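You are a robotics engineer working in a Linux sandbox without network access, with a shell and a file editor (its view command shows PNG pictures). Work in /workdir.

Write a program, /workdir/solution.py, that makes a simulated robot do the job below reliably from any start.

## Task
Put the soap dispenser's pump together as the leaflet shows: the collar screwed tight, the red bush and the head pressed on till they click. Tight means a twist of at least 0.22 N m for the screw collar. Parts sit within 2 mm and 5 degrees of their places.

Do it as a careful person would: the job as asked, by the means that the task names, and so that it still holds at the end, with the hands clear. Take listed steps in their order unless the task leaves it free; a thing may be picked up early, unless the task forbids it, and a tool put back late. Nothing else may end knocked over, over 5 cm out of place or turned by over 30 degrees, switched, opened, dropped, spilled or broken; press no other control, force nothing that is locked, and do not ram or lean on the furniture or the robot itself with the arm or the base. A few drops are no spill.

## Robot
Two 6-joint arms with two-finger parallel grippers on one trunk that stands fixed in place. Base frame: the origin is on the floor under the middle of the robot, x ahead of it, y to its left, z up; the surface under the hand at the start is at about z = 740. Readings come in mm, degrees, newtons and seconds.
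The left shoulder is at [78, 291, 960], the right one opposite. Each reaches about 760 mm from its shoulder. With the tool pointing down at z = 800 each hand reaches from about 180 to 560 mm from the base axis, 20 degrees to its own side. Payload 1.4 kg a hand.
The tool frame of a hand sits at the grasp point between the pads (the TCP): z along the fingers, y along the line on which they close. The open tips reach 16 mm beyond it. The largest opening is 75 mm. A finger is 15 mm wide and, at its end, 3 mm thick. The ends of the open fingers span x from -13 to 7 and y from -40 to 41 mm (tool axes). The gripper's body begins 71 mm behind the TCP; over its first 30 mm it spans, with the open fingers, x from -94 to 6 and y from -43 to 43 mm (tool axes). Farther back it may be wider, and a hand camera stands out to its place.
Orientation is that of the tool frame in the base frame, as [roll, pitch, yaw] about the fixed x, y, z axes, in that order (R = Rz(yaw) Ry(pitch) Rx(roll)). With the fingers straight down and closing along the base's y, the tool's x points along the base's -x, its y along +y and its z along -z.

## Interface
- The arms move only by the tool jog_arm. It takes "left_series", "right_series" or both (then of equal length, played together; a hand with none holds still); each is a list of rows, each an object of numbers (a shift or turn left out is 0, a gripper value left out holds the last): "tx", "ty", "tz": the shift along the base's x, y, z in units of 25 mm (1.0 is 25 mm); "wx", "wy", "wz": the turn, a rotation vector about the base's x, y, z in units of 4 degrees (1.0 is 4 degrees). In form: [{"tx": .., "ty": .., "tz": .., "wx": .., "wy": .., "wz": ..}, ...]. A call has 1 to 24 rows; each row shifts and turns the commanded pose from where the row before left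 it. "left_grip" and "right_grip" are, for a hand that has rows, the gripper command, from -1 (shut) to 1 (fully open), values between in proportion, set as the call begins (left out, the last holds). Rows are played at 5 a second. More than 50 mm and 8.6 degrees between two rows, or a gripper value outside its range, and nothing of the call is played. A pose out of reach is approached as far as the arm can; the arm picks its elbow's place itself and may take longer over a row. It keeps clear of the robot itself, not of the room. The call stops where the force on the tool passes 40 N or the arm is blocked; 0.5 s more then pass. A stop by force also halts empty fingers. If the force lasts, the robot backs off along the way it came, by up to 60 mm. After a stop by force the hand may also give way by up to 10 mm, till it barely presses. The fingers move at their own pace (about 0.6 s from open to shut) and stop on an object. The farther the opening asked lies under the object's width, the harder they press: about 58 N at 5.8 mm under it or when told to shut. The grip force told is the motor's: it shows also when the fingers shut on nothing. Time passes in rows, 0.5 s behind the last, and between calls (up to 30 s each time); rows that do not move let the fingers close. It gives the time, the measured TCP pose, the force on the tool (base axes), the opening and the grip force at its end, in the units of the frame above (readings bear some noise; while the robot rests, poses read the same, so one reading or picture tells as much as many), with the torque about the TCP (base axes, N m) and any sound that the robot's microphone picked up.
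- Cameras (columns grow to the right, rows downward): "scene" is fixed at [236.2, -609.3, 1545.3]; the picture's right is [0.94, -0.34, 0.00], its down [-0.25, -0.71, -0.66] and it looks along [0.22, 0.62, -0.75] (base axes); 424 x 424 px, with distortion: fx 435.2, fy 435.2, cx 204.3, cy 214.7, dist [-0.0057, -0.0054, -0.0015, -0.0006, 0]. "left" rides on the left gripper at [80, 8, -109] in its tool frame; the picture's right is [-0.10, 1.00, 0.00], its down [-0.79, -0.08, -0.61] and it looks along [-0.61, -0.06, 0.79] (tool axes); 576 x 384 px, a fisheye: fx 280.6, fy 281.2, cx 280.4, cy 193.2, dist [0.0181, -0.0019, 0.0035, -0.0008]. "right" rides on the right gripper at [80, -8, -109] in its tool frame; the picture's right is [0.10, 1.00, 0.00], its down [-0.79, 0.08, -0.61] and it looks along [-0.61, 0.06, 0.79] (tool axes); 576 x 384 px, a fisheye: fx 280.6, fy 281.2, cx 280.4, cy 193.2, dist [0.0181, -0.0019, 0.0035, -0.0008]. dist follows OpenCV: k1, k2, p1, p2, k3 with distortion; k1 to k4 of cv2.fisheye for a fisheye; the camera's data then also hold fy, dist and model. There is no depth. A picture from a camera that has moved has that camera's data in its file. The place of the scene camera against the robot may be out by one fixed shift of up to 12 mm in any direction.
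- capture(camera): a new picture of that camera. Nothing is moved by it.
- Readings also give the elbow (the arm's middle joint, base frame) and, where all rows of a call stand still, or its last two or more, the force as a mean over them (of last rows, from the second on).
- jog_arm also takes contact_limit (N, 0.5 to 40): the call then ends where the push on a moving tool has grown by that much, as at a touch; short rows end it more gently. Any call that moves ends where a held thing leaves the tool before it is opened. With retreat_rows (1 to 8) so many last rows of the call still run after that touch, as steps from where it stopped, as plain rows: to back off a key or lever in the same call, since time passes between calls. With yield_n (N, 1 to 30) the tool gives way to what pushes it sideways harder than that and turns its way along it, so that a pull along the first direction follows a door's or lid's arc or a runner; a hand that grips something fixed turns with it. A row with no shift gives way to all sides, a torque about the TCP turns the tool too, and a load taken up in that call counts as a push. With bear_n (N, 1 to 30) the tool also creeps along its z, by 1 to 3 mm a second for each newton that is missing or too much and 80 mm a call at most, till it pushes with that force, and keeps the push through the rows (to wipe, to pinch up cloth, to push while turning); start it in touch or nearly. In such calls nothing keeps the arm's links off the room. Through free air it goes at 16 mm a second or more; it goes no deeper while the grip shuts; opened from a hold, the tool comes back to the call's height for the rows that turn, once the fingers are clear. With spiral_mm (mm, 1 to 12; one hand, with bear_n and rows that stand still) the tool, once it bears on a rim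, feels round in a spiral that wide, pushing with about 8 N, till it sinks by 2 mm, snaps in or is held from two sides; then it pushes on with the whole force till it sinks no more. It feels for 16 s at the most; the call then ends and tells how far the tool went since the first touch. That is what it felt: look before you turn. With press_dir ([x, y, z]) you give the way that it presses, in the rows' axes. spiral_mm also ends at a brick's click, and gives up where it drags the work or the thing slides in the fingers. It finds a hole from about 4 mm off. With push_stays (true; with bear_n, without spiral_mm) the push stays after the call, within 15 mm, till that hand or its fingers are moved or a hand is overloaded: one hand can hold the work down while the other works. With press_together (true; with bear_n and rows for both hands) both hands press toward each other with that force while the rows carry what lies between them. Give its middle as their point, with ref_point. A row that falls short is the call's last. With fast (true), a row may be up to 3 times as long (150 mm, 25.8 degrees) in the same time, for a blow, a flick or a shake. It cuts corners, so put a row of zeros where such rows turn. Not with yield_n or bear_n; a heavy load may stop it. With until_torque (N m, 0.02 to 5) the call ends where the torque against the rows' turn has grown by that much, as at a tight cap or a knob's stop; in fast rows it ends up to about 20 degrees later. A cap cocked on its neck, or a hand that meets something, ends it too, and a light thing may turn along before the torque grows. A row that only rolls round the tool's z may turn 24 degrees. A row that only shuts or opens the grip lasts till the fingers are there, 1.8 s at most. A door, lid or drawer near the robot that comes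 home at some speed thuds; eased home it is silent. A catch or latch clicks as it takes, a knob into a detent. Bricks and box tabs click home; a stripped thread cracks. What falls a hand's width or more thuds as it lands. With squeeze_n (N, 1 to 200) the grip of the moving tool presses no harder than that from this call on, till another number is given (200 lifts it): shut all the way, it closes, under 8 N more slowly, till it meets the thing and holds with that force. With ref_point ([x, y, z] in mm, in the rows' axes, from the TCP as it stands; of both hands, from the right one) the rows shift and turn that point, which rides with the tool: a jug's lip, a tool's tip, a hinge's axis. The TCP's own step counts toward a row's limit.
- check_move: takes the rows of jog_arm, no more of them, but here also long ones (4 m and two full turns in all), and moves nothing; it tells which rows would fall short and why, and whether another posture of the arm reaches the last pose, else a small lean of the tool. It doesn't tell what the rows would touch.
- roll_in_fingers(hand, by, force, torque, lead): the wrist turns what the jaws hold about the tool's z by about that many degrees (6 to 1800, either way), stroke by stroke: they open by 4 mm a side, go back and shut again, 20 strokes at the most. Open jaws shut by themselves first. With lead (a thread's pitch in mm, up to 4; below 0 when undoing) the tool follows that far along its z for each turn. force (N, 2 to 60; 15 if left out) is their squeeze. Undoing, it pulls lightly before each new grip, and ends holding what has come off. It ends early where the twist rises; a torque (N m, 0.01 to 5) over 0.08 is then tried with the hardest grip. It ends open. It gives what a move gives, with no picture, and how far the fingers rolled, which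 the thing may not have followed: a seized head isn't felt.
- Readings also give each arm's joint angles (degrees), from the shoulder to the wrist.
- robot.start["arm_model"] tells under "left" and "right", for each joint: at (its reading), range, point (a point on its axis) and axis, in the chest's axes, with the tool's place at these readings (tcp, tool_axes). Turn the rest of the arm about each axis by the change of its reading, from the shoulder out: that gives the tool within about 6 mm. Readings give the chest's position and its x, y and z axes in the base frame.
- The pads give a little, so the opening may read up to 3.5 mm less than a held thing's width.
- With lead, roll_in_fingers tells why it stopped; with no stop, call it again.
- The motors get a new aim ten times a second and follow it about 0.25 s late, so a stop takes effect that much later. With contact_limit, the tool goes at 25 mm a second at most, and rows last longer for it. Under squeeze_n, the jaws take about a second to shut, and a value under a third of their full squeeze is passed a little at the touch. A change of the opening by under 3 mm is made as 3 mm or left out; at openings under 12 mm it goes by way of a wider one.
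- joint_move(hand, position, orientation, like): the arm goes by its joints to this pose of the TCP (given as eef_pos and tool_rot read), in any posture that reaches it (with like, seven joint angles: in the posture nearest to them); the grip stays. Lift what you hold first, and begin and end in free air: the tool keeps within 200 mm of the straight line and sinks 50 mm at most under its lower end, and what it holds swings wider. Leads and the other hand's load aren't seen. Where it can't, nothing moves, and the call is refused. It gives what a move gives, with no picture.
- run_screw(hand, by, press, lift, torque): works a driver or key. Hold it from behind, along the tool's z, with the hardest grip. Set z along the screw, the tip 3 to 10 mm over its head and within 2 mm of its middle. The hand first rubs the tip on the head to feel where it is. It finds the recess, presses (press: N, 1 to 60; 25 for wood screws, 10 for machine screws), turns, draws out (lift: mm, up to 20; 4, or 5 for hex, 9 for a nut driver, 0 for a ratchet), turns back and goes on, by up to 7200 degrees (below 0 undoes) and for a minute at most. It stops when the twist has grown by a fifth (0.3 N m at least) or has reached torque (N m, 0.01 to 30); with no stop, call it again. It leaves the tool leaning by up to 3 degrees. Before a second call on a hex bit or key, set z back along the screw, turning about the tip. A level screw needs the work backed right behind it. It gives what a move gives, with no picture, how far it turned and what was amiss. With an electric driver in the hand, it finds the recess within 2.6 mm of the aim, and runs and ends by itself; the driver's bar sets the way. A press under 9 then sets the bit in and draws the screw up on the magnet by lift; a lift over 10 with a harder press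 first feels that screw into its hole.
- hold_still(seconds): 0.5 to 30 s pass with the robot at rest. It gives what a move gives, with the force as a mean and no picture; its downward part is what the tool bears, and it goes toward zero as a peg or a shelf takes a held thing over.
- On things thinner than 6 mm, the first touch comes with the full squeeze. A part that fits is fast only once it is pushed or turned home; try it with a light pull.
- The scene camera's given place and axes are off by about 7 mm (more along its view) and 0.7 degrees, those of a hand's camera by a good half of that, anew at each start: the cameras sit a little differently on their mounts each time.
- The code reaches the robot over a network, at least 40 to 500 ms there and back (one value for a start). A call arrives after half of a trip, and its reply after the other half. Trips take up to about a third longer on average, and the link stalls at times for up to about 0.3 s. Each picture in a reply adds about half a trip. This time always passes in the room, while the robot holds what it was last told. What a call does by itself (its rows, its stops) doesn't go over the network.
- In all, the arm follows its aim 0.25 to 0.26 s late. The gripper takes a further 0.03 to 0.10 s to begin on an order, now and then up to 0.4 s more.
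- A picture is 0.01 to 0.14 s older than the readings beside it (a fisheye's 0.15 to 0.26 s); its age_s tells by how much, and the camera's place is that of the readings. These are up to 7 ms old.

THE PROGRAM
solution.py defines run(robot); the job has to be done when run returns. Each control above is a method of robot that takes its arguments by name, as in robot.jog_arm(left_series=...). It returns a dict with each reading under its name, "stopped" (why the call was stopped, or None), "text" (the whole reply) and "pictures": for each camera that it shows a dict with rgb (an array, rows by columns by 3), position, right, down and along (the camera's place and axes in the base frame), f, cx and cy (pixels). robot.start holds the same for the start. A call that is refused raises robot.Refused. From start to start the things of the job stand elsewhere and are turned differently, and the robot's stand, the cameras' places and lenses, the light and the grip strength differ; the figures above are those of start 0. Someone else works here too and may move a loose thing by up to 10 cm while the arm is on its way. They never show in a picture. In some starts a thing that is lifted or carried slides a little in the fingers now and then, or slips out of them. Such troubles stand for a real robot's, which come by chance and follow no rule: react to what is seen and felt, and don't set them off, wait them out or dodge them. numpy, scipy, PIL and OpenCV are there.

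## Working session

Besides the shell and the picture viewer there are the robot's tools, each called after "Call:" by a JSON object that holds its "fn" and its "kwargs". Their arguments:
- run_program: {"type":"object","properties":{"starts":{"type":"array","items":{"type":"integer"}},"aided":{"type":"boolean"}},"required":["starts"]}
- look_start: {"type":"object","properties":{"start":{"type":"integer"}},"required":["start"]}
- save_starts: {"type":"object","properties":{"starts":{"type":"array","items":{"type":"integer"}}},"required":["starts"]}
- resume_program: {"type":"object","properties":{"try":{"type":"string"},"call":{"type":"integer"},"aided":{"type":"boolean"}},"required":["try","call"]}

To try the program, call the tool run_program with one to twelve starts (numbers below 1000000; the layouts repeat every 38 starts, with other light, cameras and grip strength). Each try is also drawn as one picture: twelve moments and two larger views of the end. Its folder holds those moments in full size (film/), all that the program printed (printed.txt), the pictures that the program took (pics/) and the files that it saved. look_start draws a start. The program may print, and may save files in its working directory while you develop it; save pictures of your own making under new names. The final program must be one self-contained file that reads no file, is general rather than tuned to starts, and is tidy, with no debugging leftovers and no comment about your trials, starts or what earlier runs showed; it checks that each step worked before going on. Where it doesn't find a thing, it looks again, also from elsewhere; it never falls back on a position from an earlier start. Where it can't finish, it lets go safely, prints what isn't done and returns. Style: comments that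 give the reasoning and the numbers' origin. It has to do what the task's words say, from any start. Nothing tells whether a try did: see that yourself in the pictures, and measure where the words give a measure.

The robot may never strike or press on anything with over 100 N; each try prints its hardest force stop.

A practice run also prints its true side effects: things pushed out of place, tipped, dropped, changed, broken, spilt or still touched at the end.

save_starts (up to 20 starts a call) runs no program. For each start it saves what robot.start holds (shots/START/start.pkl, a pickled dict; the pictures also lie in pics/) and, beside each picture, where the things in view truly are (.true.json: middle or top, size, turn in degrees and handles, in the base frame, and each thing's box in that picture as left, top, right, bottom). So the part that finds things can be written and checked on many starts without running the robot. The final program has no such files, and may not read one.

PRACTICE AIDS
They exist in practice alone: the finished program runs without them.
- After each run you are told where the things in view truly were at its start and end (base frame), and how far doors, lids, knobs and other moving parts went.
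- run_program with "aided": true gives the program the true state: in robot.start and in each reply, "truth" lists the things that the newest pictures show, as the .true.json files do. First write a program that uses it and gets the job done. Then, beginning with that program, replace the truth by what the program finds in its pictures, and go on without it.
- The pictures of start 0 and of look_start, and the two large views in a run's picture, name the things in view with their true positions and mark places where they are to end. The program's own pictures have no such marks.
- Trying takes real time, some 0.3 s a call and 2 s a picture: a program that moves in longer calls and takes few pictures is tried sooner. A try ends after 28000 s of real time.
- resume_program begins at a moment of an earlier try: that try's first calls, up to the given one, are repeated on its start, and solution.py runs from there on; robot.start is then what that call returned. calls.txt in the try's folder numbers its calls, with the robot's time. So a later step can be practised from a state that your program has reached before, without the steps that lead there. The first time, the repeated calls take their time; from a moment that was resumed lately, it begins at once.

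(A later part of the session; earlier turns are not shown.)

```bash
cd /workdir && wc -l src/*.py && cat src/k_fit.py
```

```text
    95 src/a_geometry.py
   152 src/b_solids.py
    47 src/c_parts.py
   251 src/d_view.py
   202 src/e_belief.py
   217 src/f_arm.py
   213 src/g_room.py
   186 src/h_eyes.py
   388 src/i_find.py
   391 src/j_hands.py
   255 src/k_fit.py
   139 src/l_screw.py
   235 src/m_job.py
  2771 total


# ======================================================================================
# Putting a part in.
# ======================================================================================

# For each part, as heights of its foot above the bottle's: where it is brought to, the rims that it
# must pass (whose, and where), where it is let go, and where it then rests.
Seat = collections.namedtuple('Seat', 'above rims free rest')
BARREL = 77.6
MOUTH, STEM = BARREL + 80.2, 197
SEATS = {'ring': Seat(172, [('bottle', 142)], 138.5, 136),
         'barrel': Seat(176, [('ring', 146)], BARREL + 6, BARREL),
         'tube': Seat(MOUTH + 30, [('barrel', MOUTH), ('barrel', MOUTH - 60)], MOUTH - 62, 24),
         'ball': Seat(MOUTH + 30, [('barrel', MOUTH)], MOUTH + 4, 89),
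         'spring': Seat(MOUTH + 30, [('barrel', MOUTH)], MOUTH - 20, 94),
         'piston': Seat(MOUTH + 30, [('barrel', MOUTH)], MOUTH - 18, 130),
         'bush': Seat(STEM + 30, [('piston', STEM), ('barrel', MOUTH)], MOUTH - 2, MOUTH - 5.8),
         'collar': Seat(STEM + 22, [('bottle', 149.5)], 140, 135),
         'head': Seat(STEM + 30, [('piston', STEM)], STEM - 3, STEM - 12)}

PRESSED = ('bush', 'head')
# How far above its seat a part may be measured and yet count as down on it.
SLIGHT = {'ring': 2, 'barrel': 2.5, 'piston': 3, 'bush': 0.8, 'collar': 3, 'head': 1.2}


class Gone(Trouble):
    """The bottle, or a part that was put on it, doesn't show where it should."""

    def __init__(self, name):
        super().__init__('the %s is not to be seen in its place' % name)
        self.name = name


def on_axis(belief, host, height):
    """The point at a height above the bottle's foot that lies over the top of the host."""
    top = carry(belief.at(host), max(solid.high for solid in SHAPES[host]) * EZ)
    return np.r_[top[:2], belief.at('bottle')[2, 3] + height]


def watch(helper, heights, postures):
    """Brings a hand's camera to where it sees the bottle's axis at these heights from the side,
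    clear of the other arm's postures."""
    points = helper.belief.at('bottle')[:3, 3] + np.outer(heights, EZ)
    own = bearing(helper, points[0])
    for span, distances, dips in ((30, (150, 180, 220), (15, 25, 35)), (60, (180, 220, 270), (15, 30, 45))):
        q = vantage(helper, points, own + np.arange(-span, span + 1, 15), own, distances, dips, avoid=postures)
        if q is not None:
            travel(helper, q, opening=OPEN)
            # Little of the bottle itself may show once its neck is covered.
            marks = [name for name in ('bottle', 'barrel', 'collar') if 'bottle' in helper.belief.chain(name)]
            if not any(look(helper, marks).values()):
                raise Gone('bottle')
            return
    raise Trouble('no place for the second camera')


def foot_levers(arm):
    """How far the load's foot moves in the room for one degree of each joint."""
    foot = arm.belief.values[arm.load][:3, 3]
    return arm.tool[:3, :3] @ (adjoint(pose(-foot)) @ joint_levers(arm.q))[:3]


def foot_height(arm):
    return arm.belief.at(arm.load)[2, 3] - arm.belief.at('bottle')[2, 3]


def wiggle(arm, radius):
    """Draws the load twice round a spiral while it bears lightly on a rim, so that it finds the
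    hole.  The wrist gives 5 mm to a newton, so the load's own circles are much smaller."""
    aim, steps = arm.aim, np.arange(22)
    spiral = (radius + steps[:, None] / 7) * np.c_[np.cos(0.6 * steps), np.sin(0.6 * steps)]
    aims = np.tile(aim, (24, 1))
    aims[:22, 3:5] += spiral @ np.linalg.inv(foot_levers(arm)[:2, 3:5]).T
    arm.play(aims)


def look_twice(arm, *hosts):
    """Looks at the load and its host with both cameras."""
    found = [look(eye, [arm.load, *hosts], steady=['spring']) for eye in (arm, arm.other)]
    own, other = (f[arm.load] for f in found)
    if other is False or not (own or other):
        raise Trouble('the %s is not to be seen in the hand' % arm.load)
    for name in hosts:
        if not any(f[name] for f in found):
            raise Gone(name)


def line_up(arm, R, host, rim):
    """Brings the load's foot just over a rim, till both cameras agree that it is there.  Returns
    how far the foot moves for one degree of the shoulder."""
    belief = arm.belief
    arm.line(upright_at(arm, R, on_axis(belief, host, rim + 9)), 6, free=False)
    for enough in (0.4, 0.6, 0.7, 0.9, 1.2):
        look_twice(arm, host)
        way, foot = foot_levers(arm)[:, 1], belief.values[arm.load][:3, 3]
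        goal = upright_at(arm, R, on_axis(belief, host, rim) + 4.5 * way / way[2])
        if arm.settle(goal, foot, across=enough, along=2.5, tilt=1.5, axis=unit(way), tries=0):
            break
        arm.settle(goal, foot, across=0.4, along=1.8, tilt=1.0, axis=unit(way))
    log('   lined up', enough, belief.at(arm.load)[:3, 3] - on_axis(belief, host, rim), 'tilt %.1f' % angle(belief.at(arm.load)[:3, 2], EZ))
    return way


def enter(arm, R, host, rim, depth):
    """Dips the load in past a rim.  One that skids off over the rim is lined up anew."""
    belief, name = arm.belief, arm.load
    for skid in (2, 4, 8):
        way = line_up(arm, R, host, rim)
        # The ball is let fall from here.  Fingertips that followed it into the bore would catch there.
        if depth <= 0:
            return
        # The shoulder alone takes it down, as every joint that moves adds to the scatter.
        arm.step_joints(np.eye(6)[1] * (rim - depth - 1.5 - foot_height(arm)) / way[2])
        for radius in (2, 5, 5, None):
            off = belief.at(name)[:3, 3] - on_axis(belief, host, rim)
            log('   dipped', off, arm.force)
            if off[2] < max(0.3 * depth, 1) - depth:
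                return
            if radius is None or norm(off[:2]) > skid:
                break
            wiggle(arm, radius)
    raise Trouble('the %s does not go into the %s' % (name, host))


def lower(arm, R, host, height):
    """Takes the load straight down, in steps so short that a snag pushes with a few newtons only.
    Returns whether it got there."""
    step, stalls = 6, 0
    while foot_height(arm) > height + 2.5 and stalls < 3:
        before = foot_height(arm)
        aim = max(before - step, height)
        arm.line(upright_at(arm, R, on_axis(arm.belief, host, aim)), 5, free=False)
        log('   lower', arm.belief.at(arm.load)[:3, 3] - on_axis(arm.belief, host, aim), arm.force)
        step = min(step + 3, 15)
        if foot_height(arm) > aim + 3:
            step = 6
            wiggle(arm, 2)
        stalls += foot_height(arm) > before - 1.5
    return stalls < 3


def insert(arm):
    """Brings the load over the bottle and as far in as the fingers can take it."""
    belief, name = arm.belief, arm.load
    above, rims, free, _ = SEATS[name]
    (host, first), (_, last) = rims[0], rims[-1]
    R = choose_heading(arm, on_axis(belief, host, free), above - free, [name, 'bottle'])
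    postures = arm.motors_for(np.array([upright_at(arm, R, on_axis(belief, host, h)) for h in (above, last, free)]))
    watch(arm.other, (min(first, MOUTH) - 25, first, above - 10), postures)
    travel(arm, postures[0])
    look_twice(arm)
    for host, rim in rims:
        if (rim < first or name == 'collar') and not lower(arm, R, host, rim + 9):
            raise Trouble('the %s is stuck' % name)
        if not held_well(arm):
            raise Trouble('the %s has slid in the fingers' % name)
        # Fingers that came down farther on the part than they should would meet the rim.
        stop = free + max(HOLDS[name][0] - 0.5 - fingertips(arm), 0)
        enter(arm, R, host, rim, min(4.5, rim - stop))
    # What sticks well inside is better let go: drawing it out again would lift the barrel with it.
    if not lower(arm, R, host, stop):
        arm.relax()
        look_twice(arm)
        if foot_height(arm) > rim - 6:
            raise Trouble('the %s is stuck' % name)
    log('   in', belief.at(name)[:3, 3] - on_axis(belief, host, free), arm.force)
    look(arm.other, [name])


def press(arm):
    """Pushes the load straight down, harder and harder, till it clicks.  If the robot stops the push,
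    the part is to be let go all the same, as it may be fast by then."""
    q = arm.q
    with contextlib.suppress(Trouble):
        for force in (4, 8, 12, 16, 20, 25, 30):
            if not arm.clicked:
                aim = q + arm.strain_for(q, force)
                arm.play([*ramp_to(arm.aim, aim, 5), aim, aim, aim])
                log('   press', force, arm.force, arm.belief.at(arm.load)[:3, 3], arm.q - q)
    arm.play(ramp_to(arm.aim, arm.q, 8))


def stand_on_axis(belief, name, height, play):
    """Takes it that a part stands upright over its host, `play` mm about a height."""
    R = (inverse(belief.at('bottle')) @ belief.at(name if name in belief.values else 'bottle'))[:3, :3]
    x, y, _ = carry(inverse(belief.at('bottle')), on_axis(belief, SEATS[name].rims[-1][0], height))
    belief.put(name, pose((x, y, height), swing(R[:, 2], EZ) @ R), spread(0.6, 0.6, play, 1.5, 1.5, 5), 'bottle')


def jiggle(arms):
    """A part may hang in the barrel by friction alone.  Rocking the barrel in the neck frees it."""
    arm = take_hold(arms, 'barrel')
    wiggle(arm, 4)
    release(arm, 'bottle', spread(0.5, 0.5, 0.3, 0.5, 0.5, 1), 60)


def peer(arms, name):
    """Looks straight down the barrel's bore.  Returns whether a part shows in it, and whether
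    it lies at the bottom.

    The floor there has a third of the wall's light or less.  The tube's cup makes it yellow: red
    exceeds blue by half of their sum.  The ball makes it grey, with a black gap round it between 6
    and 8.5 mm from the axis.  The spring's coils hide that gap: even the darkest of them are twice
    as light as the floor."""
    belief = arms[0].belief
    mouth, floor = on_axis(belief, 'barrel', MOUTH), on_axis(belief, 'barrel', SEATS['spring'].rest)
    for arm in arms:
        own = bearing(arm, mouth)
        q = vantage(arm, np.array([mouth, floor]), own + np.arange(-60, 61, 20), own, (150, 175, 200), (90,))
        if q is not None:
            make_way(arm, q[None])
            travel(arm, q, opening=OPEN)
            view = arm.photo()
            if not any(look(arm, ['barrel', 'bottle'], view).values()):
                raise Gone('bottle')
            rings = [[turn(a * EZ) @ (radius, 0, 0) for a in range(0, 360, 15)]
                     for radius in (3, *np.arange(6, 9, 0.5), 10)]
            spots = carry(inverse(camera_of(view)), on_axis(belief, 'barrel', SEATS['spring'].rest) + rings)
            colours = sample(view.rgb, view.pixel(spots))
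            (red, _, blue), light = colours[0].mean(0), colours.mean(2)
            middle, darkest, wall = np.median([light[0], light[1:-1].min(0), light[-1]], 1)
            yellow, deep = (red - blue) / (red + blue + 2) > 0.25, middle < 0.4 * wall
            log('   peer', name, '%.2f' % ((red - blue) / (red + blue + 2)), middle, darkest, wall)
            return {'tube': yellow, 'ball': deep and not yellow, 'spring': deep and darkest > 1.15 * middle}[name], deep
    raise Trouble('no place to look down the barrel from')


def seated(arms, name):
    """Whether a part sits in its place.  If it shows elsewhere on the bottle, the belief has it
    there; if it shows nowhere, it is forgotten."""
    belief, (_, _, free, rest) = arms[0].belief, SEATS[name]
    sunk = name in ('tube', 'ball', 'spring')
    stand_on_axis(belief, name, free if sunk else (2 * rest + free) / 3, 1.5 if sunk else (free - rest) / 2)
    found = [look(eye, ['bottle', name], steady=['spring']) for eye in arms]
    if not any(f['bottle'] and f[name] is not None for f in found):
        travel(arms[1], HOME[arms[1].side])
        watch(arms[0], (120, STEM), arms[1].q[None])
        found[0] = look(arms[0], [name], steady=['spring'])
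    found = [f[name] for f in found]
    height, tilt = belief.values[name][2, 3], angle(belief.at(name)[:3, 2], EZ)
    log('   seated', name, found, belief.values[name][:3, 3], 'tilt %.1f' % tilt)
    if sunk and not all(found):
        inside, down = peer(arms, name)
        if inside:
            stand_on_axis(belief, name, rest if down else height, 0.5)
            return down
    if not (all if name == 'spring' else any)(found):
        belief.forget(name)
        return False
    # A ring that is cocked in the neck looks level from one side.
    if name == 'ring' and False in found:
        return False
    clicked = name in PRESSED and any(arm.clicked for arm in arms)
    return not sunk and (clicked or height < rest + SLIGHT[name] and tilt < 6)
```

```bash
cd /workdir && cat src/h_eyes.py src/m_job.py
```

```text
# ======================================================================================
# Looking: pictures go into the belief.
# ======================================================================================

def sight_blockers(arm, camera, skip=()):
    """Everything that may stand in the way of a camera at this pose, in its frame."""
    belief, back = arm.belief, inverse(camera)
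    things = [(SHAPES[name], belief.at(name)) for name in SHAPES if belief.chain(name)[-1] and name not in skip]
    return [(solids, back @ T) for solids, T in things + [(gripper(arm.other.opening), arm.other.tool)]] + [
        (gripper(arm.opening), inverse(belief.values[arm.side + ' mount']))]


def landmarks(belief, but=None):
    return [name for name in ('long', 'short', 'bottle') if belief.frames.get(name) == 'room' and name != but]


def finger_ends(rows):
    return (rows[:, 2] > -44) & on_rim(rows) & (np.abs(rows[:, 2] + 12.9) > 0.01)


def learn_mount(arm, view):
    """The fingers' outline tells how the camera sits on the hand.  Only their ends are alike.  Their
    many parallel edges allow false fits along the view, so fits are begun at several depths."""
    belief = arm.belief
    seen = belief.fixed(np.eye(4)).seen_from(belief.own(arm.side + ' mount'))
    guesses = [shifted(seen.T, depth * EZ) for depth in range(-15, 16, 5)]
    fits = [Fit(view, gripper(arm.opening), guess, belief.doubt(seen), trusted=finger_ends) for guess in guesses]
    good = [(fit, guess) for fit, guess in zip(fits, guesses) if fit.share > 0.85]
    if good:
        fit, guess = max(good, key=lambda pair: pair[0].share + pair[0].closeness())
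        belief.learn(seen, fit.info, fit.pull + fit.info @ gap(seen.T, guess))


def fit_thing(arm, view, name, noise=0.0):
    belief = arm.belief
    camera = belief.camera(arm.side)
    seen = belief.where(name).seen_from(camera)
    blockers = sight_blockers(arm, camera.T, [name])
    return seen, Fit(view, SHAPES[name], seen.T, belief.doubt(seen) + noise, blockers)


def finger_noise(held, *deviations):
    """A covariance in a held thing's own axes, from deviations in the tool's axes about the point
    of its axis that is nearest to the middle of the pads."""
    A = adjoint(inverse(held) @ pose(carry(held, carry(inverse(held), 11 * EZ) * EZ)))
    return A @ spread(*deviations) @ A.T


def shift_noise(belief, name):
    """How far a thing may have shifted unnoticed: in the fingers, on the bottle or over the table.
    Between flat pads it can slide and pivot, but hardly lean; the soft ring can."""
    frame, middle = belief.frames[name], pose(SHAPES[name][0].middle)
    if frame in SIDES:
        return finger_noise(belief.values[name], *((4, 3, 4, 9, 12, 9) if name == 'ring' else (4, 0.6, 4, 3, 12, 3)))
    if frame != 'room':
        return adjoint(middle) @ spread(1, 1, 3, *[8 if name == 'ring' else 3] * 2, 9) @ adjoint(middle).T
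    A = adjoint(middle @ pose(R=belief.at(name)[:3, :3].T))
    return A @ spread(6, 6, 0.2, 0.3, 0.3, 5) @ A.T


def unmoved(arm, view):
    """Whether a hand's load shows within 0.6 pixels of where it did when it was last learnt from.
    Such a picture has the same errors as that one, so it has nothing more to teach."""
    if arm.last_seen is None:
        return False
    T, share = arm.last_seen
    blockers = sight_blockers(arm, arm.belief.camera(arm.side).T, [arm.load])
    fit = Fit(view, SHAPES[arm.load], T, np.zeros((6, 6)), blockers)
    moved = fit.count and np.sqrt(np.mean((fit.outline.project(T)[2] @ gap(T, fit.T)) ** 2))
    log('      still', arm.load, fit.count, 'share %.2f was %.2f moved %.2f' % (fit.share, share, moved))
    return fit.share > share - 0.2 and moved < 0.6


def follow_shift(arm, view, name, fit):
    """If a thing fits poorly, looks for it a little and then much farther off.  A wider search
    finds false fits as well, so it has to explain clearly more of the picture."""
    for scale in (1 / 16, 1):
        if fit.share > 0.75 and fit.surprise < 4:
            break
        noise = scale * shift_noise(arm.belief, name)
        wider = fit_thing(arm, view, name, noise)[1]
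        gain = wider.share * wider.count / (fit.share * fit.count + 1e-6)
        least = 0.8 if name == arm.other.load else 0.65
        if wider.share > least and wider.surprise < 4 and gain > (1.12 if fit.surprise < 4 else 0.93):
            arm.belief.loosen(name, noise)
            fit = wider
    return fit


def follow_swing(arm, view, name, fit):
    """A load may swing about the pads by more than one fit follows, and the soft ring may lean as
    well.  So fits are begun from several such poses.  Returns whether one is clearly better; the
    belief then has the load there."""
    belief, pads = arm.belief, pose(13 * EZ)
    held, mount = belief.values[name], belief.own(arm.side + ' mount')
    blockers = sight_blockers(arm, belief.camera(arm.side).T, [name])
    A = adjoint(inverse(held) @ pads)
    noise = spread(0.7, 0.7, 0.7, 1, 1, 1) + A @ spread(1, 2, 1.5, 6, 4, 5) @ A.T
    wide = range(-24, 25, 12)
    turns = itertools.product(*((wide, (-12, 0, 12)) if name == 'ring' else ([0], wide)), [0])
    guesses = [inverse(mount.T) @ pads @ pose(R=turn(by)) @ inverse(pads) @ held for by in turns]
    fits = [Fit(view, SHAPES[name], guess, noise, blockers) for guess in guesses]
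    fits = [other for other in fits if other.count >= 15 and other.surprise < 4]
    best = max([fit, *fits], key=lambda other: other.share)
    better = best.share > 0.7 and best.share * best.count > 1.12 * fit.share * fit.count
    log('      swing', name, best.count, '%.2f' % best.share, better, gap(held, mount.T @ best.T))
    if better:
        belief.put(name, mount @ best.T, noise, arm.side)
    return better


def look(arm, names, view=None, steady=()):
    """Takes a picture and learns from each of the named things that is found about where the belief
    has it.  Those in `steady` aren't sought farther off: the spring's coils would fit at any pitch.
    Returns name: True (found), False (not there) or None (out of sight, or too dim to tell)."""
    view, found = view or arm.photo(), {}
    for name in names:
        if name == arm.load and unmoved(arm, view):
            found[name] = True
            continue
        seen, fit = fit_thing(arm, view, name)
        # Of the other hand's load only a sliver may show, and that would fit anywhere.
        foreign = name == arm.other.load
        telling = fit.count >= (60 if foreign else 15)
        if telling and name not in steady:
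            fit = follow_shift(arm, view, name, fit)
            if name == arm.load and fit.share <= 0.75 and follow_swing(arm, view, name, fit):
                seen, fit = fit_thing(arm, view, name)
        found[name] = bool(fit.count >= 15 and fit.share > 0.6 and fit.surprise < 4)
        if not found[name] and (not telling or fit.share > 0.45 and (foreign or fit.share <= 0.6 and fit.surprise < 3)):
            found[name] = None
        if found[name]:
            arm.belief.learn(seen, fit.info, fit.pull)
            if name == arm.load:
                arm.last_seen = fit.T, fit.share
    return found


def table_grey(picture):
    """The table's colour in this camera: the commonest near-grey where the table should be."""
    view = View(picture, (100, 100, 100))
    camera = pose(picture['position'], np.c_[picture['right'], picture['down'], picture['along']])
    spots = np.array([(x, y, TABLE) for x in range(220, 640, 8) for y in range(-450, 450, 8)])
    pixels = view.pixel(carry(inverse(camera), spots))
    # The gripper fills the lower middle of the picture.
    pixels = pixels[view.shows(pixels) & (pixels[:, 1] < 150 + 0.4 * np.abs(pixels[:, 0] - 280))]
    colours = sample(view.rgb, pixels[None])[0] + 1
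    grey = np.median(colours, 0)
    for _ in range(3):
        ratio = np.log(colours / grey)
        grey = np.median(colours[(np.ptp(ratio, axis=1) < 0.12) & (np.abs(ratio.mean(1)) < 0.4)], 0)
    return grey


def vantage(arm, points, headings, best_heading, distances, dips, bodies=(), avoid=None):
    """A posture from which the arm's camera sees all the points past its own fingers and past the
    bodies.  `headings` and `dips` are directions of sight to choose from; `avoid` holds postures
    of the other arm to keep clear of."""
    middle, mount = np.mean(points, 0), arm.belief.values[arm.side + ' mount']
    options = np.array([(h, dip, d, aside, pitch) for h in headings for dip in dips for d in distances
                        for aside in (-40, -25, 0, 25, 40) for pitch in range(45 - dip, 90 - dip, 10)], float)
    turns = {key: hand_turn(*key) for key in {(h + aside, pitch) for h, _, _, aside, pitch in options}}
    tools = np.tile(np.eye(4), (len(options), 1, 1))
    tools[:, :3, :3] = [turns[h + aside, pitch] for h, _, _, aside, pitch in options]
    h, dip = np.radians(options[:, :2].T)
    sight = np.c_[np.cos(h) * np.cos(dip), np.sin(h) * np.cos(dip), -np.sin(dip)]
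    tools[:, :3, 3] = middle - options[:, 2:3] * sight - tools[:, :3, :3] @ mount[:3, 3]
    q = arm.motors_for(tools)
    cost = (options[:, 2] / 10 + np.abs(options[:, 0] - best_heading) / 5 + np.abs(options[:, 1] - np.median(dips)) / 5
            + np.abs(options[:, 3]) / 25 + np.abs(q[:, 4]) / 40)
    hand = [(gripper(OPEN), np.eye(4))]
    for k in np.argsort(cost)[:np.isfinite(cost).sum()]:
        local = carry(inverse(tools[k]), points)
        seen = unit(carry(inverse(mount), local))
        # The picture spans 39 degrees up and down and 57 to the sides.
        if (np.abs(seen[:, :2]) > (0.75, 0.56)).any() or hidden(local, mount[:3, 3], hand).any():
            continue
        if hidden(points, carry(tools[k], mount[:3, 3]), bodies).any():
            continue
        if any(clearance(arm, q[k:k + 1], opening, mind_other=False)[0] < 16 for opening in (OPEN, OPEN / 2, 0)):
            continue
        if avoid is None or all(apart(arm, q[k:k + 1], opening, avoid)[0] > 20 for opening in (OPEN, arm.opening)):
            return q[k]
    return None


# ======================================================================================
# The job.
# ======================================================================================

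def get_bearings(arms):
    """Finds the boards, the leaflet and the parts."""
    views = []
    for arm in arms:
        picture = arm.snap()
        arm.grey = table_grey(picture)
        views.append(arm.develop(picture))
        learn_mount(arm, views[-1])
    for aside in (0, 12, -12):
        views += survey(arms, aside)
        try:
            find_boards(arms, views)
        except Trouble:
            continue
        arms[0].belief.put('leaflet', find_leaflet(views), spread(5, 10, 0.1, 0.1, 0.1, 2))
        search(views)
        return True
    raise Trouble('the drying boards are not to be found')


def gaps_at(belief, spots, names):
    """How far each spot on the table is from the nearest of the things."""
    points = np.insert(spots, 2, TABLE + 6, -1)
    return np.min([solid.distance(carry(inverse(belief.at(name)), points)) for name in names
                   if belief.frames.get(name) == 'room' for solid in SHAPES[name]] + [np.full(len(spots), 999)], 0)


def free_spot(arm):
    """A place in easy reach with room all round, well away from the bottle."""
    spots = square(np.arange(-400, 501, 10.0))
    spots = spots[(spots[:, 0] > 290) & (np.abs(spots[:, 1]) < 400)]
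    cost = (norm(spots - (370, 0.7 * SHOULDERS[arm.side][1]))
            + 5 * np.maximum(70 - gaps_at(arm.belief, spots, SHAPES), 0)
            + 5 * np.maximum(120 - gaps_at(arm.belief, spots, ['bottle']), 0))
    return spots[cost.argmin()]


def station_costs(belief, spots, shunned):
    """The bottle is best stood midway between the arms, where both hands reach it from many sides,
    with room for them between it and the boards and parts; and twice that from the shunned parts."""
    boards, parts = gaps_at(belief, spots, BOARDS), gaps_at(belief, spots, SEATS)
    return (norm((spots - (355, 0)) * (1.3, 1)) + 3 * np.maximum(75 - parts, 0) + 2 * np.maximum(60 - boards, 0)
            + 3 * np.maximum(150 - gaps_at(belief, spots, shunned), 0) + 1000 * (boards < 38) + 1000 * (parts < 40))


def choose_station(arms, shunned):
    """Where the pump is to be put together, or None if the bottle stands well enough as it is."""
    belief = arms[0].belief
    T = belief.at('bottle')
    spots = np.vstack([T[:2, 3], square(np.arange(-140, 141, 10.0)) + (440, 0)])
    stands = belief.frames['bottle'] == 'room' and T[2, 2] > 0.99 and T[2, 3] < TABLE + 4
    # The collar covers the neck that the bottle is carried by.
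    if stands and belief.frames.get('collar') == 'bottle':
        return None
    cost = station_costs(belief, spots, shunned)
    # Leaving it where it is saves a move, and that is worth more once it holds parts.
    cost[0] = cost[0] - (180 if 'bottle' in belief.frames.values() else 90) if stands else np.inf
    best = np.inf, None
    for _ in range(12):
        k = cost.argmin()
        if cost[k] + 80 < best[0]:
            screwing = min(plan_screwing(arm, np.r_[spots[k], TABLE])[0] for arm in arms)
            log('station', spots[k], cost[k], screwing)
            best = min(best, (cost[k] + 20 * screwing, k), key=lambda option: option[0])
            cost[norm(spots - spots[k]) < 25] = np.inf
    if best[0] > 1000:
        raise Trouble('no room on the table to work on the bottle')
    return spots[best[1]] if best[1] else None


def loaded(arms):
    return next((arm for arm in arms if arm.load), None)


def take(arms, name):
    """The arm that holds a thing fit to be put in.  It is picked up and passed on as need be."""
    belief = arms[0].belief
    for _ in range(6):
        arm = loaded(arms)
        if arm is None:
            if belief.frames.get(name) != 'bottle':
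                locate(arms, name)
            arm = pick(arms, name)
        seen = sees_load(arm)
        if seen and held_well(arm):
            return arm
        if not (seen and hand_over(arm)):
            set_down(arm, free_spot(arm))
    raise Trouble('the %s is not to be held the right way' % name)


def place_bottle(arms, *shunned):
    """Returns whether the bottle stands where both hands can work on it; if not, moves it there."""
    belief, arm = arms[0].belief, loaded(arms)
    if not (arm and arm.load == 'bottle'):
        locate(arms, 'bottle')
    for name in SEATS:
        if belief.frames.get(name) == 'bottle':
            belief.loosen(name, spread(1, 1, 0.3, 1, 1, 1))
    spot = choose_station(arms, shunned)
    if spot is not None:
        if arm and arm.load != 'bottle':
            set_down(arm, free_spot(arm))
        if not loaded(arms):
            pick(arms, 'bottle')
        set_down(take(arms, 'bottle'), spot)
    return spot is None


def clear_round(arms, name):
    """Moves one thing away that hems a part in.  Being tall, the bottle does so from farther off.
    The parts that stand in holders are left alone."""
    belief = arms[0].belief
    spot = carry(belief.at(name), middle_of(name))[None, :2]
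    gaps = {other: gaps_at(belief, spot, [other])[0] - 50 * (other == 'bottle') for other in ('bottle', *SEATS)
            if other != name and not (other in HOLDERS and other in belief.values and belief.at(other)[2, 2] > 0.9)}
    for other in sorted((other for other in gaps if gaps[other] < 50), key=gaps.get):
        log('clear', name, other, gaps[other])
        if other != 'bottle':
            locate(arms, other)
            with contextlib.suppress(Hemmed):
                arm = pick(arms, other)
                set_down(arm, free_spot(arm))
                return locate(arms, other)
        elif choose_station(arms, [name]) is not None:
            return persist(arms, place_bottle, name)


def put_in(arms, name):
    """One go at putting a part in, from wherever it is.  Returns whether it then sits in its place."""
    belief = arms[0].belief
    if belief.frames.get(name) in ('bottle', None) and seated(arms, name):
        return True
    if belief.frames.get(name) == 'bottle' and name in ('tube', 'spring', 'piston'):
        jiggle(arms)
        if seated(arms, name):
            return True
    for arm in arms:
        arm.clicked = False
    if name in PRESSED and belief.frames.get(name) == 'bottle' and belief.values[name][2, 3] < SEATS[name].free + 1.5:
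        arm = take_hold(arms, name)
    else:
        arm = take(arms, name)
        insert(arm)
    if name in PRESSED:
        press(arm)
    release(arm, 'bottle', np.zeros((6, 6)), 60 if name in ('bush', 'collar') else 30)
    return seated([arm.other, arm], name)


def back_off(arm):
    """Takes a hand out of touch.  One with a load goes straight up; an empty one opens first."""
    belief = arm.belief
    arm.relax()
    if arm.load and arm.opening < 2.5:
        log('   lost', arm.load, arm.opening)
        belief.forget(arm.load)
        arm.load = None
    if arm.load in PRESSED and arm.clicked:
        release(arm, 'bottle', np.zeros((6, 6)), 60)
    elif arm.load:
        foot = belief.at(arm.load)[:3, 3]
        tops = [carry(belief.at(name), 2 * middle_of(name)) for name in ('bottle', *SEATS)
                if belief.chain(name)[-1] == 'room']
        clear = max([top[2] for top in tops if norm((top - foot)[:2]) < 12] + [TABLE + rise_for(arm.load)]) + 12
        arm.line(shifted(arm.tool, max(clear - foot[2], 5) * EZ), 8)
    elif clearance(arm, arm.q[None])[0] < 12:
        arm.fingers(min(arm.opening + 15, OPEN))
        back = -arm.tool[:3, 2]
        goals = [shifted(arm.tool, 55 * way) for way in (back, EZ, unit(back + EZ), unit(back * (1, 1, 0.01)))]
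        arm.line(max(goals, key=lambda goal: np.minimum(clearance(arm, arm.straight(goal)), 12).mean()), 8)


def attempt(step, *details):
    """Does a step that may fail without harm."""
    with contextlib.suppress(Trouble):
        step(*details)


def unload(arms):
    for arm in arms:
        if arm.load:
            attempt(set_down, arm, free_spot(arm))


def persist(arms, step, *details):
    """Does a step till it has worked.  After a trouble the hands back off; every third time a
    load is put down, to be gripped anew, and a part that has gone from the bottle is put back."""
    belief, why = arms[0].belief, 'it does not end up in its place'
    for go in range(1, 11):
        try:
            if step(arms, *details):
                return
        except Trouble as trouble:
            log('TROUBLE', details, trouble)
            why = str(trouble)
            # The upper hand goes first, as the lower one may be steadying the bottle.
            for arm in sorted(arms, key=lambda arm: -arm.tool[2, 3]):
                attempt(back_off, arm)
            if isinstance(trouble, Hemmed) and go > 1 and belief.frames.get(trouble.name) == 'room':
                attempt(clear_round, arms, trouble.name)
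                unload(arms)
            gone = trouble.name if isinstance(trouble, Gone) else None
            if gone == 'bottle':
                persist(arms, place_bottle)
            if go % 3 == 0:
                unload(arms)
                if gone in SEATS and not loaded(arms):
                    persist(arms, put_in, gone)
    raise Trouble(why)


def run(robot):
    belief = Belief(SHAPES)
    arms = [Arm(side, robot, belief) for side in SIDES]
    arms[0].other, arms[1].other = arms[1], arms[0]
    steps = [('put the %s in' % name, put_in, name) for name in SEATS]
    steps.insert(-1, ('screw the collar tight', screw))
    steps[:0] = [('find the things', get_bearings), ('stand the bottle in reach', place_bottle)]
    try:
        while steps:
            persist(arms, *steps[0][1:])
            del steps[0]
        print('The pump is put together.')
    except Trouble as trouble:
        print('Gave up, as %s.  Not done: %s.' % (trouble, '; '.join(step[0] for step in steps)))
        unload(arms)
    for arm in arms:
        attempt(travel, arm, HOME[arm.side], 35, None if arm.load else OPEN)
```

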